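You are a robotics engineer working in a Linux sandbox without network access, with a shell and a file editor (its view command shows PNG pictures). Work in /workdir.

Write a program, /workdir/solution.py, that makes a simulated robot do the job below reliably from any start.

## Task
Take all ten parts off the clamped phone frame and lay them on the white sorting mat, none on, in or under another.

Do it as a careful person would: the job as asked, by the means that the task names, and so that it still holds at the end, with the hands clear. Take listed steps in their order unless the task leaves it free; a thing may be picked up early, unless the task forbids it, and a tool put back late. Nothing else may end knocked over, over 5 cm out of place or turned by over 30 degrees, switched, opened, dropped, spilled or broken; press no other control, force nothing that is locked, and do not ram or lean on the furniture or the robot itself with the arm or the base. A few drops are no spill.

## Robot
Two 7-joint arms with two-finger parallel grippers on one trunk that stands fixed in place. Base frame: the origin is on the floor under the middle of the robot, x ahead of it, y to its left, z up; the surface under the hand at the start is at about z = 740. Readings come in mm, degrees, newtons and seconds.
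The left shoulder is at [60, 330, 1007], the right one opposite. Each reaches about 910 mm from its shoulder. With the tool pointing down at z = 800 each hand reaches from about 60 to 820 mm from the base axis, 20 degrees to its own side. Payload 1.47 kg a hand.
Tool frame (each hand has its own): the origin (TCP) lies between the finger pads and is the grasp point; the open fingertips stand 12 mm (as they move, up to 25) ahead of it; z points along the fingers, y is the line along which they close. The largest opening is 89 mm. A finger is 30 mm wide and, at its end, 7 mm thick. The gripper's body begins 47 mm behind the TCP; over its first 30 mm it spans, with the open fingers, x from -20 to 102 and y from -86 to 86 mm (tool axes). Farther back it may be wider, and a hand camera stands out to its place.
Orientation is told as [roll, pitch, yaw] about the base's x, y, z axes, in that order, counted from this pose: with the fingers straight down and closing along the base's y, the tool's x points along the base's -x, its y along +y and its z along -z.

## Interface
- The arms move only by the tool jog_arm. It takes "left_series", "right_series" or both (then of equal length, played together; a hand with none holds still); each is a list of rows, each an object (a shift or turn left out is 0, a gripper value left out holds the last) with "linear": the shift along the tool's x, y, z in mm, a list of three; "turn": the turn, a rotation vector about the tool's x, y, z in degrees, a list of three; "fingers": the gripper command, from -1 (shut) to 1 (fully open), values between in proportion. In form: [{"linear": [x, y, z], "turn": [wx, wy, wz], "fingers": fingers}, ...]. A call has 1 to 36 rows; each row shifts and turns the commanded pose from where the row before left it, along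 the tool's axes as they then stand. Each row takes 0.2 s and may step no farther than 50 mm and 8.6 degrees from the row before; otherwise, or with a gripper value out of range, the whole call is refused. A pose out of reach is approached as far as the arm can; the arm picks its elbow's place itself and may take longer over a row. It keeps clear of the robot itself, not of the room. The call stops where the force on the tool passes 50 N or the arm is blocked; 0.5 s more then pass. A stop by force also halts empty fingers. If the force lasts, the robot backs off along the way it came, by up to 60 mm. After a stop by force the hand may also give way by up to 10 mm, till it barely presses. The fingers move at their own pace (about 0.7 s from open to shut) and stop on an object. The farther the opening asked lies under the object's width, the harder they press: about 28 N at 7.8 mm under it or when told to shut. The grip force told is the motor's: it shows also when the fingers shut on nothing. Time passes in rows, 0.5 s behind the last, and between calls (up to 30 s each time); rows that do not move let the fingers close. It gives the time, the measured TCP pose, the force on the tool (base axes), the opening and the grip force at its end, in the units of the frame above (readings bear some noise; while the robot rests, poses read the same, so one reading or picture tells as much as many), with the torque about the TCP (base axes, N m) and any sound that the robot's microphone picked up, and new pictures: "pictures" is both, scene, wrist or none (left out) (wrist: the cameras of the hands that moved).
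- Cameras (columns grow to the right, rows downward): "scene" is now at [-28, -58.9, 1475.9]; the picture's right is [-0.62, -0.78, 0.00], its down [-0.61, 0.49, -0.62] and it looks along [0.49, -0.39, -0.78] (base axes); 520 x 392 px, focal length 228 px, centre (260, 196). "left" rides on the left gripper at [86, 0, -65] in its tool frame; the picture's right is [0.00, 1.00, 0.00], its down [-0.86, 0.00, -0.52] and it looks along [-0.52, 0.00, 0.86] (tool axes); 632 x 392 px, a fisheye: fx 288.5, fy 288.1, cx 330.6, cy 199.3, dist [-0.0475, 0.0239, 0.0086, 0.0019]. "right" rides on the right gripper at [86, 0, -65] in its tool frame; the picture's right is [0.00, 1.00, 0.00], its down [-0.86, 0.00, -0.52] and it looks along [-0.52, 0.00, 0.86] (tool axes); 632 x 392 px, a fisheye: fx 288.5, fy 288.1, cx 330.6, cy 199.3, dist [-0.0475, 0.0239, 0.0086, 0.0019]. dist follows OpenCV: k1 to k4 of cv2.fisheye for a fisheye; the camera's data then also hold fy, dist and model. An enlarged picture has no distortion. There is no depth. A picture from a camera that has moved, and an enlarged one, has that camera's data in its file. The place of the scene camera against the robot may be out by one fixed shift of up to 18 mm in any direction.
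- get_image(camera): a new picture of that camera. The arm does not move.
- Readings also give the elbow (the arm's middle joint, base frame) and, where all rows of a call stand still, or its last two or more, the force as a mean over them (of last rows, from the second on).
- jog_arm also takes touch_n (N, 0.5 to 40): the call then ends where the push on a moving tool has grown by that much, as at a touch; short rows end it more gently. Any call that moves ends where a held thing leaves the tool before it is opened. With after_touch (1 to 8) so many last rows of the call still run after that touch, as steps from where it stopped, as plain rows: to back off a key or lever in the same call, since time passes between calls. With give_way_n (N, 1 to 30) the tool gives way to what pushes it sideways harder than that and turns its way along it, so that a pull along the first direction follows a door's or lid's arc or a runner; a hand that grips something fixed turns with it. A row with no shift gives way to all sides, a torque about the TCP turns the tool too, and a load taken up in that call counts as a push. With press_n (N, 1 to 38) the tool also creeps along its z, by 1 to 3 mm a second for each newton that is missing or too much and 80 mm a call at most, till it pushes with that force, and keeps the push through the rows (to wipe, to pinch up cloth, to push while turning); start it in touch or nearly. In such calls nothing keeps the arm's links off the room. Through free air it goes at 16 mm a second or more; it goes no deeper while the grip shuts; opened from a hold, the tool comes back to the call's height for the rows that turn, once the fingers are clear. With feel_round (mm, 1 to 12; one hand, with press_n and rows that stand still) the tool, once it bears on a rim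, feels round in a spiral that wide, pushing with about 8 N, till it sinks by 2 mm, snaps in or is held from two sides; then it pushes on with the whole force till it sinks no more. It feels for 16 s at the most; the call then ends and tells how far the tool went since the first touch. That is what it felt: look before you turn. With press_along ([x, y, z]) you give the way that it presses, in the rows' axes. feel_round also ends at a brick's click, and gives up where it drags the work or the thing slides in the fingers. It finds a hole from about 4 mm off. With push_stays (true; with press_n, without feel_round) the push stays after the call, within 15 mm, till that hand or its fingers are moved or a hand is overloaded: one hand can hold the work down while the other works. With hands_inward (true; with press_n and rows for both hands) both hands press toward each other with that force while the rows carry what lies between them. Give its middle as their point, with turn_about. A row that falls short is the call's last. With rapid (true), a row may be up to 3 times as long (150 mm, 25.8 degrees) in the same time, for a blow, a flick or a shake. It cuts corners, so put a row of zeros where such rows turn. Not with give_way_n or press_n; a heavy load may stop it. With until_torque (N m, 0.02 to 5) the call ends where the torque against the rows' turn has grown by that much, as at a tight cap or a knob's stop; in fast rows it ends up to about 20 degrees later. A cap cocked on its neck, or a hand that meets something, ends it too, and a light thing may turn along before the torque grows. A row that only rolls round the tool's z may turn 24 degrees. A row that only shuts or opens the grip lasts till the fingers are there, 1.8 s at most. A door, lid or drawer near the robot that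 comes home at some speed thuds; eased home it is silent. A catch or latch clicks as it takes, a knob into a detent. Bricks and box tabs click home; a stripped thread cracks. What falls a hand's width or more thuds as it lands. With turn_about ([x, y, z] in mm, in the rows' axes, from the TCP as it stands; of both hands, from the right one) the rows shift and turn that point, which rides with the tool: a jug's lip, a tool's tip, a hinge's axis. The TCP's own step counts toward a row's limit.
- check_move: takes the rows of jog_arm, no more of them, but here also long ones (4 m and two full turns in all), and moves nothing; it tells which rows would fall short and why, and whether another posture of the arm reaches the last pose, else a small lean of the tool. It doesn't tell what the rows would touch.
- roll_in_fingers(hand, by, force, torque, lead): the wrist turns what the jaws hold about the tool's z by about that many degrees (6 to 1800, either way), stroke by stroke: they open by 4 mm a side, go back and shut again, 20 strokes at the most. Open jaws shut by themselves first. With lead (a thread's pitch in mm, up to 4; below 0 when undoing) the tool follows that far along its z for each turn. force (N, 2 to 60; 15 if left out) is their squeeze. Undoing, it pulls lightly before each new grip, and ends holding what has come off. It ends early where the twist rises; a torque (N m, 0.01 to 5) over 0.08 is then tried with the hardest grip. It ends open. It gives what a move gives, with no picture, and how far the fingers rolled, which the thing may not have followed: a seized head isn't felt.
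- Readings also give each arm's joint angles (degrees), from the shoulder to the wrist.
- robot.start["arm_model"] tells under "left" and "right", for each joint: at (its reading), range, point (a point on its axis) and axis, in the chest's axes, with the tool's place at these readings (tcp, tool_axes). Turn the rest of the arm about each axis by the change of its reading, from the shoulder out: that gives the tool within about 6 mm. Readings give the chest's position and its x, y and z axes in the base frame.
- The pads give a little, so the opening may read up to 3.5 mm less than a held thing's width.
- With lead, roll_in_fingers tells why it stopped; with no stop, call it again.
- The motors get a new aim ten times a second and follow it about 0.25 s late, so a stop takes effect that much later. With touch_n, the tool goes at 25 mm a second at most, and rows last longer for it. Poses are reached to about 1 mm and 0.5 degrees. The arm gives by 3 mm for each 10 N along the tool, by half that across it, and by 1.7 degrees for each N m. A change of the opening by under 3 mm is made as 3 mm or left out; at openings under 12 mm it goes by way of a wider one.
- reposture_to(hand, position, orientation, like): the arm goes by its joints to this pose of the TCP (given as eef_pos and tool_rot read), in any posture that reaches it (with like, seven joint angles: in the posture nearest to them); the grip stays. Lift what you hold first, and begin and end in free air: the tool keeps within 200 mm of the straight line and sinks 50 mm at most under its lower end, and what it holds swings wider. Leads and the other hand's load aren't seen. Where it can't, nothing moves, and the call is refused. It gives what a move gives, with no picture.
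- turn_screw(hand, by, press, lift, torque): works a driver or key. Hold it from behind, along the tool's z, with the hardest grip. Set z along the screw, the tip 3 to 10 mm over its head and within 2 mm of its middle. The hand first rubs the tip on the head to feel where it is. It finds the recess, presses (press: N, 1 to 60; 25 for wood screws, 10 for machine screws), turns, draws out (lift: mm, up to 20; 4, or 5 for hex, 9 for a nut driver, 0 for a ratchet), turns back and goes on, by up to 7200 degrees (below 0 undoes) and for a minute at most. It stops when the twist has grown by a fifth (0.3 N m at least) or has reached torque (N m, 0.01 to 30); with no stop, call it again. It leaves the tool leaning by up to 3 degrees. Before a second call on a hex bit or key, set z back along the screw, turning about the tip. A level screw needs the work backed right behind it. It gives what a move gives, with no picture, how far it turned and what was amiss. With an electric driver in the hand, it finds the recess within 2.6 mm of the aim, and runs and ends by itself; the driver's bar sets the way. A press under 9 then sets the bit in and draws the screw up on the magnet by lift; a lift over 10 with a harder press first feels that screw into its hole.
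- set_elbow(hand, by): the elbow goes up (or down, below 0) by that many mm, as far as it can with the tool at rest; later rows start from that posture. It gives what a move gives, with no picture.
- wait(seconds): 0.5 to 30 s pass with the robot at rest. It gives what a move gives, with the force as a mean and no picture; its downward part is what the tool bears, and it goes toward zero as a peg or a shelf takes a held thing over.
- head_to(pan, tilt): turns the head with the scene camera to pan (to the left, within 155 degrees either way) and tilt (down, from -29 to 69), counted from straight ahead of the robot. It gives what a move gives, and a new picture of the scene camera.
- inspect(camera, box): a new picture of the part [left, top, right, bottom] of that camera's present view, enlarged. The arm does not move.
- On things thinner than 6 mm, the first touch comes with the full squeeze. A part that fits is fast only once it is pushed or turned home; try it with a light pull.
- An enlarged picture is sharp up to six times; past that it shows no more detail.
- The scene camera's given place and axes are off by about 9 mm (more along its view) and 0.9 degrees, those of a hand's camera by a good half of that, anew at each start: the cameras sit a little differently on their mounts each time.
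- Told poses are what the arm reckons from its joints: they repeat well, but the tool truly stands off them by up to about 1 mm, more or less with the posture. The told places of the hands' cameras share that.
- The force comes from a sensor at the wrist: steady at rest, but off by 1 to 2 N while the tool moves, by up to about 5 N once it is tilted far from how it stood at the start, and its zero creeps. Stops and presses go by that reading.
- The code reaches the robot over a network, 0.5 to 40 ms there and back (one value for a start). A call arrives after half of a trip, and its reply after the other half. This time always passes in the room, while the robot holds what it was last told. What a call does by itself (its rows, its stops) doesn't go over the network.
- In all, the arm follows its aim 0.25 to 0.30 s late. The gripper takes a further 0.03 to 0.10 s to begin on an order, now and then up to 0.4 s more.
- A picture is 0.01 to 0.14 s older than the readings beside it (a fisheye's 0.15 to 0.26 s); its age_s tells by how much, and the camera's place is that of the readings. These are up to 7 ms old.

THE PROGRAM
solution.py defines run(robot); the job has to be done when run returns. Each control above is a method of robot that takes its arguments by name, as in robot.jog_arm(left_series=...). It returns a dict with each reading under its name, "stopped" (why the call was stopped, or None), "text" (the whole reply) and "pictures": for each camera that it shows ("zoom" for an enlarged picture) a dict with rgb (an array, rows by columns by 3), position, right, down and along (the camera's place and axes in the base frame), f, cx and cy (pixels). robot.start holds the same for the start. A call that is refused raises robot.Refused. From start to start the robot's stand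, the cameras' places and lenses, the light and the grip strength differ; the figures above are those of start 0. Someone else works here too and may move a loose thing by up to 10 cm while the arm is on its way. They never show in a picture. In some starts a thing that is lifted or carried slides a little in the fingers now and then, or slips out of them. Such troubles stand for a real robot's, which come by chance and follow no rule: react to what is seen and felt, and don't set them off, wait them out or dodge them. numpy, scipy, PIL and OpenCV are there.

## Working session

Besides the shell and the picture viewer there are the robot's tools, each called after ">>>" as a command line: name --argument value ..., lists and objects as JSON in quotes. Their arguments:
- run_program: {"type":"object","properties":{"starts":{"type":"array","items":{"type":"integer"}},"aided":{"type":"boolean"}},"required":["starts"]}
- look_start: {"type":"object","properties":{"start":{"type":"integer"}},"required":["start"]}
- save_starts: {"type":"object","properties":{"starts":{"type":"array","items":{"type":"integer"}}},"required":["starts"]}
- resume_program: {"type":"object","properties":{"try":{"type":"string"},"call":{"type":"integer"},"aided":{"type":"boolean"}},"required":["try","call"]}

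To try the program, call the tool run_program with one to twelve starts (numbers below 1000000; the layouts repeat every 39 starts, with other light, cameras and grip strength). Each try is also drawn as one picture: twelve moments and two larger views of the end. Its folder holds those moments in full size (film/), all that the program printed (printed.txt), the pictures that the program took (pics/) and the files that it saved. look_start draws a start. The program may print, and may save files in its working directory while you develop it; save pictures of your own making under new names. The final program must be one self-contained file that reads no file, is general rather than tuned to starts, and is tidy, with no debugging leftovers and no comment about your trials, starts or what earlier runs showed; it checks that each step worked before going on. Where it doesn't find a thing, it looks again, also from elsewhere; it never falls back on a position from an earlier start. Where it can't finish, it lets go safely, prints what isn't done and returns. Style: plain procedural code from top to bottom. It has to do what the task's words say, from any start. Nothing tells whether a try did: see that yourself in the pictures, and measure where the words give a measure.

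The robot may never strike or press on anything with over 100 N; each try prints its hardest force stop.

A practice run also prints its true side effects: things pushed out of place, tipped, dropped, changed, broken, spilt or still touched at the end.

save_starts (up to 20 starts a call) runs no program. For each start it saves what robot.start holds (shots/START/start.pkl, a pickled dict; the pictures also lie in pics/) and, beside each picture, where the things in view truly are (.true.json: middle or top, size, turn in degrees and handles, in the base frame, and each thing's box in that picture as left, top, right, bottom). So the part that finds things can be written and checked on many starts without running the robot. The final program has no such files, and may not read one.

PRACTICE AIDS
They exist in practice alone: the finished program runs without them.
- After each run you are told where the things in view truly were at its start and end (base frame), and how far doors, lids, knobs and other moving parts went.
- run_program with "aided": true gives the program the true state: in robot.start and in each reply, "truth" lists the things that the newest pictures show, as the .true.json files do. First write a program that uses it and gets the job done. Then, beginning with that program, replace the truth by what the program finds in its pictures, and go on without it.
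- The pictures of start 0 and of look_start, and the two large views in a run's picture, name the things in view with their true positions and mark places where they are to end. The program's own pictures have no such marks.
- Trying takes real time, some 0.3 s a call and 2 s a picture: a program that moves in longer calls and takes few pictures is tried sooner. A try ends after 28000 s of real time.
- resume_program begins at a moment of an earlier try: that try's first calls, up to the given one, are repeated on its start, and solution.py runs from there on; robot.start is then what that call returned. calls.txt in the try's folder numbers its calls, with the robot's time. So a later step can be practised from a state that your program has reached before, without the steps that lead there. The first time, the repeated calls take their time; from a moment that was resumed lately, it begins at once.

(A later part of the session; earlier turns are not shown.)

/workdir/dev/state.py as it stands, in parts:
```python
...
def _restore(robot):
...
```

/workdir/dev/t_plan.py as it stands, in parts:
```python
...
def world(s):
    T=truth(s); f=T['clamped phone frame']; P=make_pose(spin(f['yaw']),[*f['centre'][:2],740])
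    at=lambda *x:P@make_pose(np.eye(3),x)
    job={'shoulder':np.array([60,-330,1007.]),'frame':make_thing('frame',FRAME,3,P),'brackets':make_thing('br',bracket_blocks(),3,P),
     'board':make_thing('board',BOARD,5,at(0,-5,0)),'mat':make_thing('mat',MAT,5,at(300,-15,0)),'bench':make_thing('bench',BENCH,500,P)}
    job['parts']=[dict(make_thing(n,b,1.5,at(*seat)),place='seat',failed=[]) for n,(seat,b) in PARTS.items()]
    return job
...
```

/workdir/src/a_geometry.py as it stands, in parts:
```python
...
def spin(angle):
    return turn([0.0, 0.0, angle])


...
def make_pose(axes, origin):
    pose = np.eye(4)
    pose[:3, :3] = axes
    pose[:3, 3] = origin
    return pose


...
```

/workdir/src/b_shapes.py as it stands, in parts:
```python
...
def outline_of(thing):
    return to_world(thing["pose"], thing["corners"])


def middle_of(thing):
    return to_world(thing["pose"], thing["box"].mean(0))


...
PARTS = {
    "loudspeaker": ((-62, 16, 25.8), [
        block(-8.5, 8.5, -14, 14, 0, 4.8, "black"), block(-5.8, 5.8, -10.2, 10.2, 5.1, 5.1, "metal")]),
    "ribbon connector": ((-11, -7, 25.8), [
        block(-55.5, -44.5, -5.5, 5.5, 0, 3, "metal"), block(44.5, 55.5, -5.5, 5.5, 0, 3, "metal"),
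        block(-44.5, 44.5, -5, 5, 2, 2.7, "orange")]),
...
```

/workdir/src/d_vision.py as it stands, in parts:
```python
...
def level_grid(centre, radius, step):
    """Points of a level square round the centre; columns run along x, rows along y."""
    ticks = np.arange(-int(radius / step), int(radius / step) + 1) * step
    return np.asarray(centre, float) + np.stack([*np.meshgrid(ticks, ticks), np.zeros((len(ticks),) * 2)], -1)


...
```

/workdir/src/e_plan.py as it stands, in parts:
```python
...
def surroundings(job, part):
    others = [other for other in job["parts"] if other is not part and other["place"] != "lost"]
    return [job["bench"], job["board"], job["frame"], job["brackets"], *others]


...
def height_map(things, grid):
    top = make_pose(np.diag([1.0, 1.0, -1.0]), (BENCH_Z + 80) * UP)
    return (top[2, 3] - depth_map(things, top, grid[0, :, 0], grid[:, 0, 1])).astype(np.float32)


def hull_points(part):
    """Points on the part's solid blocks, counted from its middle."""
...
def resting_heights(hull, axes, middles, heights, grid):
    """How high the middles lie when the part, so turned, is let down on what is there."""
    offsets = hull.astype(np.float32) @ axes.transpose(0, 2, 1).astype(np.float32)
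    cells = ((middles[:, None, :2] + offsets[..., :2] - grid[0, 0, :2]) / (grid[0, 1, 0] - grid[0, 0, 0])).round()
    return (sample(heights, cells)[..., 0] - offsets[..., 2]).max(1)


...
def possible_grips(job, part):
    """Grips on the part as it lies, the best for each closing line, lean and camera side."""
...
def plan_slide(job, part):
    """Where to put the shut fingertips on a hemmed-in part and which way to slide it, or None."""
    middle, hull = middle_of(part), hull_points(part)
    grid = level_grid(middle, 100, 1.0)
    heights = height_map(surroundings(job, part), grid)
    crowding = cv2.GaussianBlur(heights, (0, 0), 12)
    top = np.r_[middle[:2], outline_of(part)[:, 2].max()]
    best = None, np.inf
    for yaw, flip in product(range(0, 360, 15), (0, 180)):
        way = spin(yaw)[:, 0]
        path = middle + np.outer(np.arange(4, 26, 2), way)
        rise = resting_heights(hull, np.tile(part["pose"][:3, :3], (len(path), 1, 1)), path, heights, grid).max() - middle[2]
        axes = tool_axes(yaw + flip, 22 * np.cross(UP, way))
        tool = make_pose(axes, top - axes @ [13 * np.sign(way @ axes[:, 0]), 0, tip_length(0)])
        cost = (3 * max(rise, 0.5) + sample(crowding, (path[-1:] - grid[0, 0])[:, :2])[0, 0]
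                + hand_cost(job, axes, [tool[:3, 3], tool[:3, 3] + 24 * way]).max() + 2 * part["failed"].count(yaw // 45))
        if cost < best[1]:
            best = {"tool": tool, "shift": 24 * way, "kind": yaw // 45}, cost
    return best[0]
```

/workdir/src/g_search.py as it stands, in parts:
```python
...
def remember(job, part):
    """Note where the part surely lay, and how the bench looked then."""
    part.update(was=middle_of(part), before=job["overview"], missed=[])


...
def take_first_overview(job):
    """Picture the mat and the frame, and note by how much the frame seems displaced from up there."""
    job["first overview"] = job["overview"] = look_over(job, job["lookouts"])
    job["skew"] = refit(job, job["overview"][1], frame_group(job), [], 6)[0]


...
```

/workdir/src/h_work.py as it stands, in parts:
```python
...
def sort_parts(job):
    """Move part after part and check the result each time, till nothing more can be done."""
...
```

```bash
cd /workdir; cat src/d_vision.py src/f_survey.py
```

```text
# ---------------------------------------------------------------- fitting shapes to pictures

def make_view(picture):
    axes = np.column_stack([picture["right"], picture["down"], picture["along"]])
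    shades = cv2.GaussianBlur(np.log(picture["rgb"].astype(np.float32) + 30), (0, 0), 0.8)
    return {"camera": make_pose(axes, picture["position"]), "shades": shades, "hand": [],
            "focal": np.array([picture["f"], picture.get("fy", picture["f"])]),
            "centre": np.array([picture["cx"], picture["cy"]]), "fisheye": picture.get("dist")}


def project(view, mount, points):
    """Pixels of points; mount is how the camera truly sits against its told place."""
    seen = to_local(view["camera"] @ mount, points)
    if view["fisheye"] is None:
        return view["centre"] + view["focal"] * seen[..., :2] / np.maximum(seen[..., 2:], 1.0)
    angle = np.arccos(unit(seen)[..., 2:])
    bent = angle * np.polyval([*view["fisheye"][::-1], 1.0], angle ** 2)
    return view["centre"] + view["focal"] * unit(seen[..., :2]) * bent


def sample(image, pixels):
    flat = pixels.reshape(-1, 2).astype(np.float32)
    grid = np.resize(flat, (len(flat) // 1024 + 1, 1024, 2))
    values = cv2.remap(image, grid, None, cv2.INTER_LINEAR, borderMode=cv2.BORDER_REPLICATE)
    return values.reshape(grid.shape[0] * 1024, -1)[:len(flat)].reshape(*pixels.shape[:-1], values[0, 0].size)


def in_picture(view, pixels):
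    return np.all((pixels > 3) & (pixels < np.array(view["shades"].shape[1::-1]) - 4), axis=-1)


def crossing(piece, starts, rays, shrink=0.0):
    """Where along each ray it enters and leaves a block."""
    rate = rays @ piece["normals"].T + 1e-9
    share = (piece["offsets"] - shrink - starts @ piece["normals"].T) / rate
    return np.where(rate < 0, share, -np.inf).max(-1), np.where(rate > 0, share, np.inf).min(-1)


def hidden(things, eye, points):
    """Which points have one of the things between them and the eye."""
    covered = np.zeros(len(points), bool)
    for thing in things:
        starts = to_local(thing["pose"], points)
        for piece in thing["blocks"]:
            if piece["solid"]:
                enter, leave = crossing(piece, starts, to_local(thing["pose"], eye) - starts, 0.05)
                covered |= enter.clip(0) < leave.clip(None, 1)
    return covered


def find_edges(view, mount, points, directions, reach):
    """For each point, the way across its edge, the likeliest edge pixel that way, and its weight."""
    pixels = project(view, mount, points)
    along = unit(project(view, mount, points + directions) - pixels)
    across = along[:, ::-1] * [1, -1]
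    steps = np.arange(-reach - 2, reach + 2.5)
    line = pixels[:, None] + steps[:, None] * across[:, None]
    profile = sum(sample(view["shades"], line + side * along[:, None]) for side in (-1.5, 0, 1.5)) / 3
    slope = np.linalg.norm(profile[:, 2:] - profile[:, :-2], axis=2)
    before, middle, after = slope[:, :-2], slope[:, 1:-1], slope[:, 2:]
    offset = steps[2:-2] + np.clip(0.5 * (after - before) / np.maximum(2 * middle - before - after, 1e-6), -0.5, 0.5)
    merit = (middle >= before) * (middle > after) * np.exp(-(offset / reach) ** 2) / (1 + (0.15 / (middle + 1e-6)) ** 2)
    best = np.arange(len(points)), merit.argmax(1)
    return across, pixels + offset[best][:, None] * across, merit[best]


def fit_edges(views, mount, group, others, freedom, reaches, mount_freedom=(0,) * 6):
    """Move a group of things as one, and the camera on its mount, till their edges lie on those in the views.

    The freedoms are the likely errors of shift and turn; reaches are the pixels searched, round by round.
    Gives the group's motion, the mount, and the share of the edges that the views bear out.
    """
    spread = np.r_[freedom, mount_freedom].astype(float)
    free = np.flatnonzero(spread)
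    pivot = middle_of(group[0])
    points = np.vstack([to_world(thing["pose"], thing["points"]) for thing in group])
    directions = np.vstack([thing["directions"] @ thing["pose"][:3, :3].T for thing in group])
    seen = [in_picture(view, project(view, mount, points))
            & ~hidden([*group, *others, *view["hand"]], (view["camera"] @ mount)[:3, 3], points) for view in views]

    def state(change):
        return nudge(change[:6], pivot), nudge(change[6:], np.zeros(3)) @ mount

    def misses(change):
        motion, eye = state(change)
        return np.concatenate([np.sum((project(view, eye, to_world(motion, points[keep])) - edge) * across, axis=1)
                               for view, keep, (across, edge, _) in zip(views, seen, found)])

    change = np.zeros(12)
    for reach in reaches:
        motion, eye = state(change)
        found = [find_edges(view, eye, to_world(motion, points[keep]), directions[keep] @ motion[:3, :3].T, reach)
                 for view, keep in zip(views, seen)]
        merit = np.concatenate([weight for _, _, weight in found])
        miss = misses(change)
        slopes = np.column_stack([(misses(change + 0.1 * np.eye(12)[k]) - miss) / 0.1 for k in free])
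        step = np.zeros(len(free))
        for width in (1.0, 0.6, 0.4, 0.4):
            weights = merit / (1 + ((miss + slopes @ step) / (width * reach)) ** 2) ** 2 / reach ** 2
            step = -np.linalg.solve(slopes.T * weights @ slopes + np.diag(spread[free] ** -2),
                                    slopes.T @ (weights * miss) + change[free] / spread[free] ** 2)
        change[free] += step
    return *state(change), np.sum(merit * np.exp(-(misses(change) / 1.5) ** 2)) / max(len(merit), 20)


def level_grid(centre, radius, step):
    """Points of a level square round the centre; columns run along x, rows along y."""
    ticks = np.arange(-int(radius / step), int(radius / step) + 1) * step
    return np.asarray(centre, float) + np.stack([*np.meshgrid(ticks, ticks), np.zeros((len(ticks),) * 2)], -1)


def find_sheet(view, mount, sheet, tint, centre, radius):
    """The patch on the bench that stands out in a tint and is most like the sheet: its pose and the likeness."""
    step, size = 4.0, np.ptp(sheet["box"], axis=0)[:2]
    grid = level_grid(centre, radius, step)
    pixels = project(view, mount, grid)
    shown = in_picture(view, pixels)
    strength = sample(view["shades"], pixels) @ tint
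    best = None, 0.0
    low, high = np.percentile(strength[shown], [40, 99.9]) if shown.any() else (0, 0)
    for level in high - (high - low) * np.linspace(0.05, 1, 50) ** 2:
        patches = cv2.morphologyEx(((strength > level) & shown).astype(np.uint8), cv2.MORPH_OPEN, np.ones((3, 3)))
        for contour in cv2.findContours(patches, cv2.RETR_EXTERNAL, cv2.CHAIN_APPROX_SIMPLE)[0]:
            middle, sides, angle = cv2.minAreaRect(contour)
            ratios = np.sort(sides)[::-1] * step / size + 1e-6
            likeness = cv2.contourArea(contour) / max(np.prod(sides), 1) * np.prod(np.minimum(ratios, 1 / ratios))
            if likeness > best[1]:
                best = make_pose(spin(angle + 90 * (sides[1] > sides[0])), grid[0, 0] + step * np.r_[middle, 0]), likeness
    return best


def edge_field(view, mount, grid):
    """How strongly, and which way, the view's edges run when it is laid on a level plane."""
    pixels = project(view, mount, grid)
    down, right = np.gradient(sample(view["shades"], pixels), axis=(0, 1))
    xx, yy, xy = (np.sum(product, axis=2) for product in (right * right, down * down, right * down))
    faint = 0.04 * max(grid[0, 1, 0] - grid[0, 0, 0], 0.7)
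    field = np.dstack([xx - yy, 2 * xy]) * (in_picture(view, pixels) / (xx + yy + faint ** 2))[..., None]
    return cv2.GaussianBlur(field.astype(np.float32), (0, 0), 0.8)


def match_from_above(field, grid, group, pivot, lowest):
    """Places on the grid, best first, where the group's upper edges match the field: score, place and turn of the pivot."""
    step = grid[0, 1, 0] - grid[0, 0, 0]
    points = np.vstack([to_world(thing["pose"], thing["points"]) for thing in group])
    directions = np.vstack([thing["directions"] @ thing["pose"][:3, :3].T for thing in group])
    upper = (points[:, 2] > lowest) & (np.abs(directions[:, 2]) < 0.5) & ~hidden(group, pivot + 1e4 * UP, points)
    offsets = (points[upper] - pivot) * [1, 1, 0] / step
    size = int(np.linalg.norm(offsets, axis=1).max()) + 1
    field = np.pad(field, ((size, size), (size, size), (0, 0)))
    best, yaws = np.zeros((2, *grid.shape[:2]), np.float32)
    for yaw in range(0, 360, 3 if size > 20 else 10):
        columns, rows = (offsets @ spin(yaw).T + size).round().astype(int).T[:2]
        doubled = 2 * np.radians(heading(directions[upper].T) + yaw + 90)
        template = np.zeros((2 * size + 1, 2 * size + 1, 2), np.float32)
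        template[rows, columns] = np.c_[np.cos(doubled), np.sin(doubled)]
        score = cv2.matchTemplate(field, template, cv2.TM_CCORR) / len(offsets)
        yaws[score > best] = yaw
        best = np.maximum(best, score)
    peaks = np.argwhere((best > 0.02) & (best == cv2.dilate(best, np.ones((15, 15)))))
    return sorted(((best[k], grid[k], yaws[k]) for k in map(tuple, peaks)), key=lambda peak: -peak[0])[:4]


# ---------------------------------------------------------------- looking round

ON_BENCH = np.array([1, 1, 0, 0, 0, 0.5])
BLUE_TINT, WHITE_TINT = [-1, 0, 1], [1, 1, 1]


def fingers_now(job):
    return make_thing("fingers", finger_blocks(job["opening"]), 50, job["tool"])


def look(job, point, radius):
    """An enlarged picture, from the right hand, of what lies within the radius of a point."""
    lens = dict(job["lens"], camera=job["tool"] @ job["camera_on_tool"])
    pixels = project(lens, job["mount"], point + radius * spin(0)[0] @ turn(np.outer(range(0, 360, 30), UP)))
    low = pixels.min(0).clip([110, 0], [480, 320])
    high = pixels.max(0).clip(low + 70, [550, 390])
    picture = job["robot"].inspect(camera="right", box=[int(edge) for edge in (*low, *high)])["pictures"]["zoom"]
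    return dict(make_view(picture), hand=[fingers_now(job)])


def look_widely(job):
    return dict(make_view(job["robot"].get_image(camera="right")["pictures"]["right"]), hand=[fingers_now(job)])


def hover_over(job, point, height, yaw):
    """Aim the open hand at a point from a height, turned by yaw from outward, and leaning no more than it must."""
    out = outward(job, point)
    poses = [above_things(job, backed(make_pose(tool_axes(heading(out) + yaw, lean * np.cross(out, UP)), point), height))
             for lean in (0, 8, -8, 16, -16, 24, 32, 40)]
    travel(job, min(poses, key=lambda pose: max(arm_strain(job, pose[:3, :3], pose[:3, 3])[0], 0.4)), FULL_OPENING)


def look_over(job, points):
    """A picture of the stretch of bench round each point, from high above it."""
    views = []
    for point in points:
        hover_over(job, point, 200, 180)
        views.append(dict(look(job, point, 175), aim=point))
    return views


def frame_group(job):
    return [job["frame"], *(part for part in job["parts"] if part["place"] == "seat")]


def moved(things, motion):
    return [dict(thing, pose=motion @ thing["pose"]) for thing in things]


def shift_frame(job, motion):
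    for thing in (*frame_group(job), job["brackets"]):
        thing["pose"] = motion @ thing["pose"]


def refit(job, view, group, others, spread):
    """The motion that lays a group, which may have been shifted by the spread, on a view, and the support for it."""
    fits = []
    for shift in (np.zeros(3), *(spread * spin(angle)[:, 0] for angle in range(0, 360, 60))):
        guess = make_pose(np.eye(3), shift)
        motion, _, support = fit_edges([view], job["mount"], moved(group, guess), others, 2 * ON_BENCH, (10, 6, 4, 3, 2))
        fits.append((motion @ guess, support))
    return max(fits, key=lambda fit: fit[1])


def find_board(job):
    """Spot the blue work board with the head camera, turning the head if need be."""
    picture = job["robot"].start["pictures"]["scene"]
    for pan, tilt in ((-35, 50), (5, 45), (45, 45), (-70, 45), (0, 65)):
        pose, likeness = find_sheet(make_view(picture), np.eye(4), job["board"], BLUE_TINT, [400, 0, BENCH_Z], 700)
        if likeness > 0.45:
            job["board"]["pose"] = pose
            return True
        picture = job["robot"].head_to(pan=pan, tilt=tilt)["pictures"]["scene"]
    return False


def spot_frame(job, view, radius):
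    """The motion that best lays the frame on a view, and the support for it.

    Till the camera is calibrated, the frame may seem to lie higher or lower than it does.
    """
    freedom = [5, 5, 0, 0, 0, 3] if job["calibrated"] else [5, 5, 5, 1, 1, 3]
    pivot = to_world(job["frame"]["pose"], [0, 0, 25])
    matches = []
    for rise in (0,) if job["calibrated"] else range(-18, 19, 6):
        grid = level_grid(pivot + rise * UP, radius + 90, 1.5)
        matches += match_from_above(edge_field(view, job["mount"], grid), grid, frame_group(job), pivot, pivot[2] - 3)
    fits = [(np.eye(4), 0.0)]
    for (_, place, yaw), flip in product(sorted(matches, key=lambda match: -match[0])[:3], (0, 180)):
        guess = nudge(np.r_[place - pivot, 0, 0, yaw + flip], pivot)
        motion, _, support = fit_edges([view], job["mount"], moved(frame_group(job), guess), [], freedom, (6, 4, 3, 2))
        fits.append((motion @ guess, support - 1e-4 * abs(heading((motion @ guess)[:, 0]))))
    return max(fits, key=lambda fit: fit[1])


def find_frame(job):
    """Search for the clamped frame round where it was last thought to be, from several sides if need be."""
    centre = job["frame"]["pose"][:3, 3]
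    for yaw, height in ((180, 170), (100, 190), (260, 190), (180, 240)):
        hover_over(job, centre + 25 * UP, height, yaw)
        motion, support = spot_frame(job, look(job, centre + 25 * UP, 200), 130)
        if support > 0.3:
            shift_frame(job, nudge([*(to_world(motion, centre) - centre)[:2], 0, 0, 0, heading(motion[:, 0])], centre))
            return True
    return False


def find_sheet_by_hand(job, sheet, tint, view):
    """Look for a sheet near the frame in a view from the hand, and note its place; tells whether it is there."""
    pose, likeness = find_sheet(view, job["mount"], sheet, tint, job["frame"]["pose"][:3, 3], 520)
    if likeness < 0.8:
        return False
    options = [dict(sheet, pose=pose @ make_pose(spin(angle), 0)) for angle in (0, 90)]
    fits = [fit_edges([view], job["mount"], [option], [job["frame"]], 8 * ON_BENCH, (6, 4, 3, 2)) for option in options]
    best = np.argmax([support for _, _, support in fits])
    sheet["pose"] = fits[best][0] @ options[best]["pose"]
    return True


def find_mat(job):
    """Find the white mat, and where the board now lies, from high over the frame and then over the bench beside it."""
    for along in (0, 280, -280):
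        point = to_world(job["frame"]["pose"], [along, 0, 0])
        hover_over(job, point, 230, 180)
        view = look_widely(job)
        find_sheet_by_hand(job, job["board"], BLUE_TINT, view)
        if (find_sheet_by_hand(job, job["mat"], WHITE_TINT, view)
                or find_sheet_by_hand(job, job["mat"], WHITE_TINT, look(job, point, 260))):
            job["lookouts"] = [job["mat"]["pose"][:3, 3], to_world(job["frame"]["pose"], [0, 0, 20])]
            return True
    return False


def calibrate(job, height):
    """Work out how the hand camera sits, from pictures of the frame from four sides."""
    centre = job["frame"]["pose"][:3, 3]
    marks = outline_of(job["frame"])[::10]
    views, seen = [], []
    for yaw, along in ((90, -45), (150, 45), (210, -45), (270, 45)):
        hover_over(job, to_world(job["frame"]["pose"], [along, 0, 25]), height, yaw)
        views.append(look(job, centre + 20 * UP, 120))
        seen.append(project(views[-1], job["mount"], to_world(spot_frame(job, views[-1], 25)[0], marks)))

    def misses(change):
        motion, mount = nudge(change[:6] * ON_BENCH, centre), nudge(change[6:], np.zeros(3))
        return np.r_[change, np.ravel([project(view, mount, to_world(motion, marks)) for view in views] - np.array(seen))]

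    rough = least_squares(misses, np.zeros(12), loss="soft_l1").x
    shift_frame(job, nudge(rough[:6] * ON_BENCH, centre))
    motion, mount, support = fit_edges(views, nudge(rough[6:], np.zeros(3)), frame_group(job), [], 10 * ON_BENCH,
                                       (8, 6, 4, 3, 2, 2), [6, 6, 6, 0.8, 0.8, 0.8])
    if support > 0.45:
        shift_frame(job, motion)
        job.update(mount=mount, calibrated=True)
    return job["calibrated"]


def centre_camera_on_fingers(job):
    """Take out the camera's last sideways error, which the two fingers show best."""
    set_opening(job, 25)
    job["robot"].wait(seconds=0.5)
    tip, half = tip_length(job["opening"]), job["opening"] / 2
    blocks = [block(-width, width, *sorted(way * (half + np.array(span))), tip - 15, tip - back, "black")
              for way in (-1, 1) for width, span, back in ((15, (0, 2), 2.5), (15.5, (2, FINGER_THICKNESS), 1.5))]
    view = dict(look(job, to_world(job["tool"], [0, 0, tip]), 35), hand=[])
    fingers = make_thing("fingers", blocks, 1, job["tool"])
    _, mount, support = fit_edges([view], job["mount"], [fingers], [], np.zeros(6), (10, 6, 4, 3), [1, 0.5, 0, 0, 0, 0])
    if support > 0.1:
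        job["mount"] = shifted(job["mount"], [mount[0, 3] - job["mount"][0, 3], 0, 0])
```

```bash
cd /workdir; cat dev/tail.py dev/x_drop.py dev/x_go.py dev/mkstate.py dev/state.py dev/build.sh dev/env.py dev/t_plan.py; ls runs | tail -20
```

```text
# ---- dev logging (not part of the final program)
import time as _time, pickle as _pickle, traceback as _tb
np.set_printoptions(precision=2, suppress=True, linewidth=200)
_L = {'f': None, 't0': _time.time(), 'views': [], 'job': None, 'ev': []}
def _log(*a):
    if _L['f'] is None: _L['f'] = open('log.txt', 'w')
    print('%5.0f' % (_time.time() - _L['t0']), *a, file=_L['f'], flush=True)
def _snapshot(job):
    return {k: ([{a: (list(b) if isinstance(b, list) else b.copy() if a == 'pose' else b) for a, b in p.items() if a != 'before'} for p in v] if k == 'parts' else dict(v) if k in ('frame', 'board', 'mat', 'bench', 'brackets') else v)
            for k, v in job.items() if k not in ('robot', 'reading', 'lens', 'overview', 'first overview')}
def _wrap(name, after):
    if name not in globals(): return
    f = globals()[name]
    def g(*a, **k):
        r = f(*a, **k); after(r, *a, **k); return r
    globals()[name] = g
def _loc(job, p): return to_local(job['frame']['pose'], p)
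def _follow(r, job, path, **k):
    R = job['reading']; tips = to_world(job['tool'], fingertips(job['opening']))
    _log('   jog t%.0f n%d' % (R['t'], len(path)), ' '.join('%s%.1f' % (a[0], b) for a, b in k.items()), 'tcp', _loc(job, job['tool'][:3, 3]), 'miss', to_local(job['tool'], path[-1][:3, 3]), 'low %.1f w%.1f' % (_loc(job, tips)[:, 2].min(), job['opening']), 'F', R['right_force'], 'q', np.round(R['right_joint angles']).astype(int), 'el', int(R['right_elbow'][2]), (r or '')[:70].replace('stopped in row','STOP').replace('(right hand): the ',''))
_wrap('follow', _follow)
_wrap('set_opening', lambda r, job, w: _log('   open', round(w, 1), '->', job['opening'], 'F', job['reading']['right_force'], 'tcp', _loc(job, job['tool'][:3, 3])))
def _fit(r, views, mount, group, *a):
    c = middle_of(group[0])
    if not _L.get('quiet'): _log('   fit', group[0]['name'], len(group), 'd', to_world(r[0], c) - c, turn_vector(r[0][:3, :3]), 'mount', r[1][:3, 3], turn_vector(r[1][:3, :3]), 's%.2f' % r[2])
_wrap('fit_edges', _fit)
_wrap('find_sheet', lambda r, v, m, sheet, *a: _log('   sheet', sheet['name'], None if r[0] is None else r[0][:3, 3], round(r[1], 2)))
def _view(r, job, *a):
    _L['views'].append({'view': {k: v for k, v in r.items() if isinstance(v, (list, type(None))) or np.size(v) < 100}, 'rgb': cv2.imencode('.png', np.round(np.exp(r['shades']) - 30).clip(0, 255).astype('u1'))[1], 'job': _snapshot(job)})
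    r['index'] = len(_L['views']) - 1
    _log('   view', len(_L['views']) - 1)
_wrap('look', _view); _wrap('look_widely', _view)
def _plan(r, job, *a):
    if r:
        p, g = r; tool = p['pose'] @ g['hold']
        _log('PLAN', p['name'], p['place'], 'm%.1f ov%.1f slack%.1f bears%d w%.1f' % (g['merit'], g['overlap'], g['slack'], g['bears'], g['width']), g['kind'], 'y', job['frame']['pose'][:3, :3].T @ tool[:3, 1], 'tcp', _loc(job, tool[:3, 3]), 'spot', _loc(job, g['spot'][:3, 3]))
_wrap('next_transfer', _plan)
_wrap('plan_slide', lambda r, job, part: (_log('SLIDE', part['name'], r and job['frame']['pose'][:3, :3].T @ r['shift']), _L['ev'].append('slide')))
_refit = refit
def refit(job, view, group, *a):
    _L['quiet'] = True; r = _refit(job, view, group, *a); _L['quiet'] = False
    c = middle_of(group[0])
    _log('   refit', group[0]['name'], len(group), 'd', (job['frame']['pose'][:3, :3].T @ (to_world(r[0], c) - c))[:2], '%.1f' % heading(r[0][:, 0]), 's%.2f' % r[1]); return r
for _n in ('aim_at', 'lower_fingers', 'take_hold', 'carry', 'locate'):
    def _res(r, job, part, *a, _n=_n, **k):
        _log(' ', _n, part['name'], r)
        if not r or _n == 'locate': _L['ev'].append('%s:%s%s' % (_n, part['name'][:5], '' if not r else '+'))
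    _wrap(_n, _res)
_fit_part = fit_part
def fit_part(job, part, views, place):
    _L['quiet'] = True; r = _fit_part(job, part, views, place); _L['quiet'] = False
    q = dict(part, pose=r[0])
    _log('  FIT', part['name'], 'score %.2f' % place['score'], 'merit %.2f%+.2f' % (r[1], credit(job, q)), 'at', _loc(job, middle_of(q)).round(1), 'up', r[0][2, :3], 'yaw %.0f' % heading(job['frame']['pose'][:3, :3].T @ r[0][:3, 0]), 'v', views[0]['index'])
    _L.setdefault('fits', []).append(dict(name=part['name'], views=[v['index'] for v in views], place=place, pose=r[0], merit=r[1], before=[v['index'] for v in part['before']], after=[v['index'] for v in job['overview']]))
    return r
_wrap('check_parts', lambda r, job: _log('  STATE', ' '.join('%s:%s' % (p['name'][:4], p['place']) for p in job['parts'])))
def _verdict(robot):
    T = robot.get_image(camera='right').get('truth') or []
    T = {t['name']: t for t in (T['things'] if isinstance(T, dict) else T)}
    _log('TRUTH', T)
    mat = T.pop('white sorting mat', None)
    if not mat: return print('no truth')
    P = make_pose(spin(mat['yaw']), mat.get('centre', mat.get('top')))
    L = {n: to_local(P, t['centre']) for n, t in T.items() if 'frame' not in n and 'work board' not in n}
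    print('TRUE', len(L), 'seen; off:', [n for n, q in L.items() if np.abs(q[:2]).max() > 125 or q[2] > 7])
_run = run
def run(robot):
    _L.update(f=None, t0=_time.time(), views=[], ev=[], fits=[])
    try:
        _run(robot)
        if 'truth' in robot.start: _verdict(robot)
    except Exception:
        _log(_tb.format_exc()); raise
    finally:
        _pickle.dump(_L['views'], open('views.pkl', 'wb')); _pickle.dump(_L['fits'], open('fits.pkl', 'wb'))
        print(' '.join(_L['ev']), '%.0fs' % (_time.time() - _L['t0']))


# ---- dev: let go of parts in mid-carry, to practise finding them again
_carry = carry
_RNG = {}
def carry(job, part, grip):
    rng = _RNG.setdefault(id(job), np.random.default_rng(int(job['lens']['shades'].sum() * 10) % 99999))
    if part.get('drops', 0) >= 1: return _carry(job, part, grip)
    part['drops'] = part.get('drops', 0) + 1
    goal = grip["spot"] @ grip["hold"]; start = part['pose'] @ grip['hold']
    height = job["bench"]["pose"][2, 3] + 40 + 0.05 * np.ptp(part["box"], axis=0).max()
    move(job, shifted(start, max(height - outline_of(part)[:, 2].min(), 12) * UP), 8)
    path = path_to(job, shifted(goal, (height - 740) * UP), 16, True)
    us = np.array([_loc(job, (p @ np.linalg.inv(grip['hold']))[:3, 3])[0] for p in path])
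    k = int(np.abs(us - rng.uniform(us[0], us[-1] - 20)).argmin())
    k = max(min(k, len(path) - 3), 0)
    poses, rows = [job['command']], []
    for g in path[:k + 3]:
        lin = np.round(to_local(poses[-1], g[:3, 3]), 1); ang = np.round(turn_vector(poses[-1][:3, :3].T @ g[:3, :3]), 1)
        rows.append({'linear': lin.tolist(), 'turn': ang.tolist()}); poses.append(poses[-1] @ make_pose(turn(ang), lin))
    rows[k]['fingers'] = finger_command(grip['width'] + 12)
    note_reply(job, job['robot'].jog_arm(right_series=rows)); job['command'] = job['tool']
    _log('  LET GO', part['name'], 'u %.0f' % us[k])
    return False


def _run(robot):
    job = _restore(robot)
    job["first overview"] = job["overview"] = look_over(job, job["lookouts"])
    for part in job["parts"]: remember(job, part)
    sort_parts(job)
    print([p['name'] for p in job['parts'] if p['place'] != 'mat'])
"""python dev/mkstate.py RUN VIEW -> dev/state.py: a _restore(robot) that rebuilds the job as it was at that view"""
import sys,pickle,numpy as np
V=pickle.load(open('/workdir/runs/%s/views.pkl'%sys.argv[1],'rb')); j=V[int(sys.argv[2])]['job']
S={'things':{k:j[k]['pose'].tolist() for k in ('frame','board','mat','bench','brackets')},'parts':[(p['pose'].tolist(),p['place']) for p in j['parts']],
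   'mount':j['mount'].tolist(),'shoulder':j['shoulder'].tolist(),'camera_on_tool':j['camera_on_tool'].tolist(),'lookouts':[np.array(x).tolist() for x in j.get('lookouts',[])]}
open('/workdir/dev/state.py','w').write('''

_S = %r
def _restore(robot):
    r = robot.get_image(camera='right'); r2 = robot.wait(seconds=0.5)
    robot.start = dict(r2, pictures=r['pictures'], arm_model={'right': {'point': [np.array(_S['shoulder']) - r2['chest position']]}})
    job = start_job(robot)
    for k, v in _S['things'].items(): job[k]['pose'] = np.array(v)
    for p, (pose, place) in zip(job['parts'], _S['parts']): p.update(pose=np.array(pose), place=place)
    job.update(mount=np.array(_S['mount']), camera_on_tool=np.array(_S['camera_on_tool']), calibrated=True, lookouts=[np.array(x) for x in _S['lookouts']])
    return job
''' % S)
print([(p['name'][:6],p['place']) for p in j['parts']])


_S = {'things': {'frame': [[0.7037063598175647, 0.7104909282688365, 0.0, 585.8924530168491], [-0.7104909282688368, 0.7037063598175652, 0.0, 160.2864697459003], [0.0, 0.0, 1.0000000000000004, 740.0], [0.0, 0.0, 0.0, 1.0]], 'board': [[-0.7079474844269275, -0.7062650772150535, 0.0, 582.5901542995551], [0.7062650772150535, -0.7079474844269276, 0.0, 159.7558248712077], [0.0, 0.0, 1.0, 740.0], [0.0, 0.0, 0.0, 1.0]], 'mat': [[-0.7079132945304021, -0.7062993468969883, 0.0, 787.795976854076], [0.7062993468969883, -0.7079132945304022, 0.0, -59.12376860117876], [0.0, 0.0, 0.9999999999999999, 740.0], [0.0, 0.0, 0.0, 1.0]], 'bench': [[1.0, 0.0, 0.0, 0.0], [0.0, 1.0, 0.0, 0.0], [0.0, 0.0, 1.0, 740.0], [0.0, 0.0, 0.0, 1.0]], 'brackets': [[0.7037063598175647, 0.7104909282688365, 0.0, 585.8924530168491], [-0.7104909282688368, 0.7037063598175652, 0.0, 160.2864697459003], [0.0, 0.0, 1.0000000000000004, 740.0], [0.0, 0.0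, 0.0, 1.0]]}, 'parts': [([[-0.7168187522005114, -0.6972595474381833, 2.844493581264485e-14, 760.5005698170013], [0.6972595474381834, -0.7168187522005116, -3.55998326292261e-15, -154.2755259095659], [2.2872123712526654e-14, 1.7262771682556263e-14, 0.9999999999999997, 740.0000000000005], [0.0, 0.0, 0.0, 1.0]], 'mat'), ([[0.7077266183510612, -0.7064864002069473, -1.9340757036790688e-13, 820.0904334979582], [0.7064864002069479, 0.7077266183510617, 1.1871567153643074e-13, -159.57931787276644], [5.288386024178587e-14, -2.2045493088595986e-13, 0.9999999999999998, 740.0000000000041], [0.0, 0.0, 0.0, 1.0]], 'mat'), ([[0.7182959921519853, -0.6957376428355704, 1.9751852019384665e-14, 799.1525176923008], [0.6957376428355703, 0.7182959921519855, -3.016193664164466e-14, -114.4506617445355], [6.947186068175743e-15, 3.5273163992424066e-14, 0.9999999999999998, 740.0000000000006], [0.0, 0.0, 0.0, 1.0]], 'mat'), ([[-0.7042049591553321, 0.7099967433031205, -4.380475871754908e-14, 720.7545771430003], [-0.7099967433031205, -0.7042049591553322, 8.553770123994196e-14, -92.8722399223654], [2.9868831964147596e-14, 9.128836143260109e-14, 0.9999999999999993, 740.0000000000036], [0.0, 0.0, 0.0, 1.0]], 'mat'), ([[-0.7286731783862388, 0.6848615911996355, 7.185421012062977e-14, 770.5830761553135], [-0.6848615911996352, -0.728673178386239, 5.020647457902761e-14, -41.69531738255526], [8.660214253666105e-14, -1.2732525665099816e-14, 0.9999999999999994, 740.0000000000018], [0.0, 0.0, 0.0, 1.0]], 'mat'), ([[0.6387084877085263, 0.7694488077377776, -1.696669381473508e-14, 690.5730102356789], [-0.7694488077377775, 0.6387084877085263, -2.2851790884949892e-14, 55.8725708991361], [-6.748050038024603e-15, 2.765614087926999e-14, 0.9999999999999996, 740.0000000000001], [0.0, 0.0, 0.0, 1.0]], 'loose'), ([[0.7061860380790066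, -0.7080263269273792, 4.1878308666257957e-14, 656.9851265233128], [0.7080263269273793, 0.7061860380790067, 7.658686420965625e-14, -64.04615555073339], [-8.374019946875924e-14, -2.4374474188430875e-14, 1.0, 740.0000000000005], [0.0, 0.0, 0.0, 1.0]], 'mat'), ([[0.7047037430245895, -0.7095016804540597, 1.4090225074659772e-14, 685.834713606893], [-0.7095016804540597, -0.7047037430245895, -1.2703577961695838e-14, -35.97426321023747], [1.8959858579421527e-14, -1.3681538565675824e-15, -1.0000000000000002, 747.7000000000002], [0.0, 0.0, 0.0, 1.0]], 'mat'), ([[0.6989465998680894, -0.7151738603534372, -4.274571160256478e-14, 703.7230351704038], [0.7151738603534368, 0.6989465998680893, 2.7842971125769312e-14, 3.3901520367942837], [9.959855625701404e-15, -5.002114896447024e-14, 1.0, 740.0000000000002], [0.0, 0.0, 0.0, 1.0]], 'mat'), ([[0.7095771838779393, 0.7046277173939821, 1.300821082501011e-13, 742.7355975121189], [-0.7046277173939826, 0.7095771838779391, 1.305370191944662e-13, 20.135143718552982], [-3.4136495585853826e-16, -1.842438635142634e-13, 1.0000000000000004, 740.0000000000013], [0.0, 0.0, 0.0, 1.0]], 'mat')], 'mount': [[0.9999964976678075, 0.0011875193544480841, -0.002365258950172878, 2.5279034374334124], [-0.0011576602595127136, 0.9999201275453706, 0.012585640721592017, -0.3146311192950308], [0.0023800157230797147, -0.012582858476207283, 0.999918000236882, 0.5014635686839939], [0.0, 0.0, 0.0, 1.0]], 'shoulder': [60.0, -330.0, 1007.1], 'camera_on_tool': [[0.0013525704552186304, -0.8559061879985119, -0.5172105275124739, 86.38646469365767], [1.000003887431222, 0.0005077412009835214, 0.0015946943688917665, -0.44902818249777], [-0.0012023625108847327, -0.517206950402572, 0.855904005820827, -65.65087273923154], [0.0, 0.0, 0.0, 1.0]], 'lookouts': [[787.795976854076, -59.12376860117876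, 740.0], [586.62131678566, 162.47913090005102, 760.0]]}
def _restore(robot):
    r = robot.get_image(camera='right'); r2 = robot.wait(seconds=0.5)
    robot.start = dict(r2, pictures=r['pictures'], arm_model={'right': {'point': [np.array(_S['shoulder']) - r2['chest position']]}})
    job = start_job(robot)
    for k, v in _S['things'].items(): job[k]['pose'] = np.array(v)
    for p, (pose, place) in zip(job['parts'], _S['parts']): p.update(pose=np.array(pose), place=place)
    job.update(mount=np.array(_S['mount']), camera_on_tool=np.array(_S['camera_on_tool']), calibrated=True, lookouts=[np.array(x) for x in _S['lookouts']])
    return job
#!/bin/sh
# dev build: sh dev/build.sh [extra tail]; final build: sh dev/build.sh final
cd /workdir
if [ "$1" = final ]; then cat src/*.py > solution.py; else cat src/*.py dev/tail.py $1 > solution.py; fi
python -m py_compile solution.py && wc -l solution.py
import glob,pickle,sys,time,json,cv2,numpy as np
np.set_printoptions(precision=2,suppress=True,linewidth=170)
for f in sorted(glob.glob('/workdir/src/*.py')): exec(compile(open(f).read(),f,'exec'))
def rgb(view): return np.clip(np.exp(view['shades'])-30,0,255).astype('u1')[...,::-1].copy()
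def overlay(view,mount,things,scale=2,others=(),colour=(255,0,255),im=None):
    if im is None: im=cv2.resize(rgb(view),None,fx=scale,fy=scale,interpolation=cv2.INTER_CUBIC)
    for t in things:
        p,_=edge_samples(t['blocks'],0.5)
        p=to_world(t['pose'],p); k=~hidden(list(things)+list(others),(view['camera']@mount)[:3,3],p)
        for q in (project(view,mount,p[k])+0.5)*scale-0.5:
            x,y=int(round(q[0])),int(round(q[1]))
            if 0<=x<im.shape[1] and 0<=y<im.shape[0]: im[y,x]=colour
    return im
def truth(s): return {t['name']:t for f in glob.glob('/workdir/shots/%d/pics/*.true.json'%s) for t in json.load(open(f))['things']}
def sheet(ims,n,path):
    h=max(i.shape[0] for i in ims); w=max(i.shape[1] for i in ims)
    ims=[cv2.copyMakeBorder(i,0,h-i.shape[0],0,w-i.shape[1],0) for i in ims]
    while len(ims)%n: ims.append(np.zeros_like(ims[0]))
    cv2.imwrite(path,np.vstack([np.hstack(ims[i:i+n]) for i in range(0,len(ims),n)]))
exec(open('dev/env.py').read())
def world(s):
    T=truth(s); f=T['clamped phone frame']; P=make_pose(spin(f['yaw']),[*f['centre'][:2],740])
    at=lambda *x:P@make_pose(np.eye(3),x)
    job={'shoulder':np.array([60,-330,1007.]),'frame':make_thing('frame',FRAME,3,P),'brackets':make_thing('br',bracket_blocks(),3,P),
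     'board':make_thing('board',BOARD,5,at(0,-5,0)),'mat':make_thing('mat',MAT,5,at(300,-15,0)),'bench':make_thing('bench',BENCH,500,P)}
    job['parts']=[dict(make_thing(n,b,1.5,at(*seat)),place='seat',failed=[]) for n,(seat,b) in PARTS.items()]
    return job
if __name__=='__main__':
  ims=[]
  for s in map(int,sys.argv[1:]):
    job=world(s); P=job['frame']['pose']; print('start',s)
    im=np.full((300,300,3),200,'u1'); cv2.rectangle(im,(15,20),(285,280),(255,255,255),-1)
    while True:
        todo=[p for p in job['parts'] if p['place']=='seat' and not any(lies_on(o,p) for o in job['parts'] if o is not p)]
        if not todo: break
        t=time.time(); plans=[]
        for p in todo:
            g=plan_transfer(job,p)
            if g: plans.append((g['merit'],p,g))
            if g and g['merit']>1.5: break
        if not plans: print('STUCK',[p['name'] for p in todo]); break
        _,p,g=max(plans,key=lambda x:x[0])
        tool=p['pose']@g['hold']; A=P[:3,:3].T@tool[:3,:3]; pl=g['spot']@g['hold']
        print(' %-16s m%5.1f ov%.1f slack%.1f bears%d w%.1f'%(p['name'],g['merit'],g['overlap'],g['slack'],g['bears'],g['width']),g['kind'],'y',A[:,1],'tip',to_local(P,to_world(tool,[0,0,tip_length(g['width'])])).round(1),'st',arm_strain(job,tool[:3,:3],tool[:3,3]),arm_strain(job,pl[:3,:3],pl[:3,3]),'tilt %.0f'%np.degrees(np.arccos(min(1,g['spot'][2,2]))),'%.1fs'%(time.time()-t),[(q['name'][:5],round(m,1)) for m,q,_ in plans if q is not p])
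        p['pose']=g['spot']; p['place']='mat'
        c=to_local(job['mat']['pose'],outline_of(p))[:,:2]*[1,-1]+150; cv2.fillConvexPoly(im,cv2.convexHull(c.astype('i4')),(60,60,60))
    ims.append(im)
  sheet(ims,5,'v/a.png')
027_start8
027_start9
028_start9
029_start40
029_start41
029_start42
029_start43
029_start44
029_start45
029_start46
029_start47
029_start48
029_start49
030_start48
031_start48
032_start48
033_start43
033_start44
033_start46
033_start48
```

```bash
cd /workdir; python - <<'E'
import re
p='src/e_plan.py'; s=open(p).read()
s=s.replace("    crowding = cv2.GaussianBlur(heights, (0, 0), 12)\n","    crowding = cv2.GaussianBlur((heights - outline_of(part)[:, 2].min()).clip(0), (0, 0), 12)\n")
open(p,'w').write(s)
E
cat > dev/t_wedge.py <<'E'
exec(open('dev/t_plan.py').read().split("if __name__")[0])
# how graspable is a small part at places all over the frame's floor, and does one slide help?
s=int(sys.argv[1]); name=sys.argv[2]; N=int(sys.argv[3])
job=world(s); P=job['frame']['pose']
names=list(PARTS)
for p in job['parts']:
    p['place']='lost' if p['name']!=name else 'loose'
part=[p for p in job['parts'] if p['name']==name][0]
rng=np.random.default_rng(1); hull=hull_points(part)
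def put(u,v,yaw):
    part['pose']=P@make_pose(spin(yaw),[u,v,21.6])
    g=level_grid(middle_of(part),40,0.5); h=resting_heights(hull,part['pose'][None,:3,:3],middle_of(part)[None],height_map(surroundings(job,part),g),g)[0]
    return h-middle_of(part)[2]
cases=[(68.5,-32,0)]+[(rng.uniform(-72,72),rng.uniform(-32,32),rng.uniform(0,360)) for _ in range(N)]
for u,v,yaw in cases:
    if abs(put(u,v,yaw))>0.1 and (u,v)!=(68.5,-32): continue
    G=possible_grips(job,part)
    line='%6.1f %6.1f '%(u,v)+('m%.1f ov%.1f %s'%(G[0]['merit'],G[0]['overlap'],G[0]['kind']) if G else 'none')
    if not G or G[0]['merit']<0:
        sl=plan_slide(job,part); line+=' slide %s'%(P[:3,:3].T@sl['shift']).round()
    print(line,flush=True)
E
timeout 550 python dev/t_wedge.py 0 "vibration motor" 50
```

```text
  68.5  -32.0 none slide [-24.   0.   0.]
  47.2   -5.8 m4.4 ov4.2 (60, 0, 0)
 -68.0   16.2 m3.9 ov3.9 (60, 0, 15)
 -24.5   18.5 m4.4 ov4.2 (0, 1, 0)
  -6.7  -23.4 m4.4 ov4.2 (30, 0, 0)
 -42.7  -15.2 m4.3 ov4.2 (30, 0, 0)
 -31.6   -0.9 m4.5 ov4.2 (0, 0, 0)
  66.5   14.4 m3.2 ov3.1 (60, 0, -8)
 -32.1  -21.7 m4.3 ov4.2 (60, 1, 0)
   2.3  -24.6 m3.7 ov3.3 (60, 1, -22)
  39.8    7.2 m4.5 ov4.2 (30, 0, 0)
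 -66.3    1.8 m4.1 ov4.0 (30, 1, 8)
 -63.0    9.0 m4.1 ov4.0 (0, 0, 8)
  13.4  -15.4 m4.4 ov4.2 (60, 0, 0)
   1.4    0.7 m4.5 ov4.2 (0, 0, 0)
 -50.7   20.5 m4.3 ov4.2 (30, 1, 0)
  41.3  -19.7 m4.4 ov4.2 (0, 1, 0)
  52.0   24.1 m3.9 ov3.8 (0, 0, 8)
  31.7   21.5 m4.4 ov4.2 (0, 1, 0)
 -41.0    8.9 m4.5 ov4.2 (0, 1, 0)
 -68.5   11.1 m3.7 ov4.0 (30, 1, -8)
  47.1   24.7 m3.0 ov4.0 (0, 1, 0)
 -36.6   17.2 m4.4 ov4.2 (60, 1, 0)
 -48.3   -8.0 m4.4 ov4.2 (30, 0, 0)
  27.6  -20.6 m4.4 ov4.2 (0, 0, 0)
 -71.2  -15.2 m3.9 ov3.7 (30, 1, 15)
 -56.7    8.5 m4.4 ov4.2 (60, 0, 0)
  32.4    9.8 m4.5 ov4.2 (60, 0, 0)
  52.9    8.5 m3.9 ov4.2 (60, 1, 0)
 -22.8    2.8 m4.5 ov4.2 (0, 0, 0)
  71.4  -16.4 m2.6 ov2.8 (0, 0, 8)
 -61.5  -15.5 m3.9 ov3.5 (0, 0, 8)
  28.5  -23.8 m4.1 ov4.0 (30, 0, -8)
 -11.4   10.6 m4.5 ov4.2 (0, 0, 0)
  12.5   21.7 m4.3 ov4.2 (0, 1, 0)
 -19.4   -3.3 m4.5 ov4.2 (0, 0, 0)
 -56.2  -19.0 m3.8 ov3.4 (0, 0, 15)
 -26.8  -12.0 m4.5 ov4.2 (0, 0, 0)
  67.9   17.6 m2.4 ov2.7 (0, 0, -15)
  37.3    6.2 m4.5 ov4.2 (0, 0, 0)
  27.3    0.0 m4.5 ov4.2 (0, 0, 0)
  -1.7  -18.4 m4.4 ov4.2 (0, 0, 0)
   0.9   18.2 m4.4 ov4.2 (30, 0, 0)
  38.7    1.6 m4.5 ov4.2 (30, 0, 0)
```

```bash
cd /workdir; grep -n "vibration\|STATE" runs/033_start48/log.txt | tail -32 | cut -c1-190; wc -l runs/033_start48/calls.txt; tail -4 runs/033_start48/calls.txt | cut -c1-150; grep "view" runs/033_start48/log.txt | tail -2
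```

```text
665:  864   lower_fingers vibration motor True
667:  865   take_hold vibration motor False
689:  886   FIT vibration motor score 0.49 merit 0.25+0.08 at [ 66.1 -32.2  24. ] up [-0.02 -0.02  1.  ] yaw 39 v 117
690:  886   locate vibration motor True
691:  886   STATE loud:mat ribb:mat ante:loose batt:loose main:mat char:mat vibr:loose larg:mat smal:mat earp:mat
726:  918   STATE loud:mat ribb:mat ante:mat batt:mat main:mat char:mat vibr:loose larg:mat smal:mat earp:mat
727:  921 SLIDE vibration motor [ -0.01 -24.     0.  ]
754:  948   FIT vibration motor score 0.34 merit 0.28+0.00 at [ 66.4 -32.3  23.5] up [ 0.02 -0.02  1.  ] yaw -51 v 125
755:  948   locate vibration motor True
756:  948   STATE loud:mat ribb:mat ante:mat batt:mat main:mat char:mat vibr:loose larg:mat smal:mat earp:mat
757:  952 SLIDE vibration motor [ -6.21 -23.18   0.  ]
784:  981   FIT vibration motor score 0.38 merit 0.27+0.00 at [ 65.3 -31.9  23.7] up [-0.03  0.01  1.  ] yaw 91 v 130
785:  981   locate vibration motor True
786:  981   STATE loud:mat ribb:mat ante:mat batt:mat main:mat char:mat vibr:loose larg:mat smal:mat earp:mat
787:  984 SLIDE vibration motor [  0. -24.   0.]
814: 1011   FIT vibration motor score 0.35 merit 0.27+0.00 at [ 65.1 -32.7  23.8] up [-0.02 -0.01  1.  ] yaw 44 v 135
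815: 1011   locate vibration motor True
816: 1011   STATE loud:mat ribb:mat ante:mat batt:mat main:mat char:mat vibr:loose larg:mat smal:mat earp:mat
817: 1014 SLIDE vibration motor [ 16.98 -16.96   0.  ]
844: 1044   FIT vibration motor score 0.35 merit 0.28+0.00 at [ 67.1 -32.5  24. ] up [0.03 0.03 1.  ] yaw -146 v 140
845: 1044   locate vibration motor True
846: 1044   STATE loud:mat ribb:mat ante:mat batt:mat main:mat char:mat vibr:loose larg:mat smal:mat earp:mat
847: 1047 PLAN vibration motor loose m-1.5 ov2.3 slack3.0 bears1 w10.2 (0, 1, 8) y [ 0.57 -0.82  0.08] tcp [ 72.55 -26.3   49.7 ] spot [266.52 -49.28   0.  ]
850: 1052    refit vibration motor 1 d [0.67 0.73] 0.0 s0.69
851: 1052   aim_at vibration motor True
855: 1056   lower_fingers vibration motor True
857: 1057   take_hold vibration motor False
881: 1080   FIT vibration motor score 0.51 merit 0.31-0.04 at [ 70.8 -32.4  24. ] up [-0.01 -0.02  1.  ] yaw 142 v 146
882: 1080   locate vibration motor True
883: 1080   STATE loud:mat ribb:mat ante:mat batt:mat main:mat char:mat vibr:loose larg:mat smal:mat earp:mat
884: 1083 SLIDE vibration motor [ -6.21 -23.18   0.  ]
905: 1102   STATE loud:mat ribb:mat ante:mat batt:mat main:mat char:mat vibr:lost larg:mat smal:mat earp:mat
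682 runs/033_start48/calls.txt
679 1207.9 s jog_arm
680 1209.0 s wait
681 1209.1 s inspect
682 1209.3 s get_image
 1099    view 149
 1102    view 150
```

```bash
cd /workdir; python - <<'E'
L=[l.split() for l in open('runs/033_start48/calls.txt')]
idx=[int(l[0]) for l in L if l[3] in('inspect',) or (l[3]=='get_image')]
print(len(idx), idx[118:124])
E
sed -n 720,730p runs/033_start48/log.txt | cut -c1-140
```

```text
152 [537, 540, 543, 558, 561, 570]
  918    fit antenna cover 1 d [-0.03  1.57  0.  ] [ 0.    0.   -0.14] mount [-0.14 -2.82 -2.02] [-0.01  0.2  -0.1 ] s0.90
  918    fit main board 1 d [-0.05  0.05  0.  ] [ 0.    0.   -0.02] mount [-0.14 -2.82 -2.02] [-0.01  0.2  -0.1 ] s0.61
  918    fit charging board 1 d [-0.04  0.06  0.  ] [0.   0.   0.05] mount [-0.14 -2.82 -2.02] [-0.01  0.2  -0.1 ] s0.55
  918    fit large camera 1 d [-0.11  0.05  0.  ] [ 0.    0.   -0.18] mount [-0.14 -2.82 -2.02] [-0.01  0.2  -0.1 ] s0.56
  918    fit small camera 1 d [-0.05  0.    0.  ] [0.   0.   0.04] mount [-0.14 -2.82 -2.02] [-0.01  0.2  -0.1 ] s0.41
  918    fit earpiece 1 d [-0.08  0.07  0.  ] [0.   0.   0.05] mount [-0.14 -2.82 -2.02] [-0.01  0.2  -0.1 ] s0.59
  918   STATE loud:mat ribb:mat ante:mat batt:mat main:mat char:mat vibr:loose larg:mat smal:mat earp:mat
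  921 SLIDE vibration motor [ -0.01 -24.     0.  ]
  923    jog t997 n4 o0.0 tcp [ 66.66 -39.88  79.4 ] miss [ 0.16 -0.54 -0.58] low 51.0 w0.0 F [0.3, 0.2, 0.2] q [ 11  42  30  96 -32  27  11
  925    jog t999 n3 t6.0 tcp [ 65.89 -30.9   58.8 ] miss [-0.44  0.24  0.14] low 30.4 w0.0 F [0.1, 0.2, 0.2] q [ 13  46  28  93 -33  26  12
  926    jog t1002 n9 t1.5 tcp [ 66.03 -28.07  54.  ] miss [-1.17  0.06  3.57] low 25.6 w0.0 F [-0.1, -0.4, 1.4] q [ 14  47  28  92 -33  26 
```

```bash
cd /workdir; cat > dev/x_go.py <<'E'


def _run(robot):
    job = _restore(robot)
    take_first_overview(job)
    for part in job["parts"]: remember(job, part)
    sort_parts(job)
    print([p['name'] for p in job['parts'] if p['place'] != 'mat'])
E
sed -n 705,719p runs/033_start48/log.txt | grep view; python dev/mkstate.py 033_start48 122; cat dev/state.py dev/x_go.py > dev/_x.py; sh dev/build.sh dev/_x.py
```

```text
  915    view 121
  918    view 122
[('loudsp', 'mat'), ('ribbon', 'mat'), ('antenn', 'mat'), ('batter', 'loose'), ('main b', 'mat'), ('chargi', 'mat'), ('vibrat', 'loose'), ('large ', 'mat'), ('small ', 'mat'), ('earpie', 'mat')]
1397 solution.py
```

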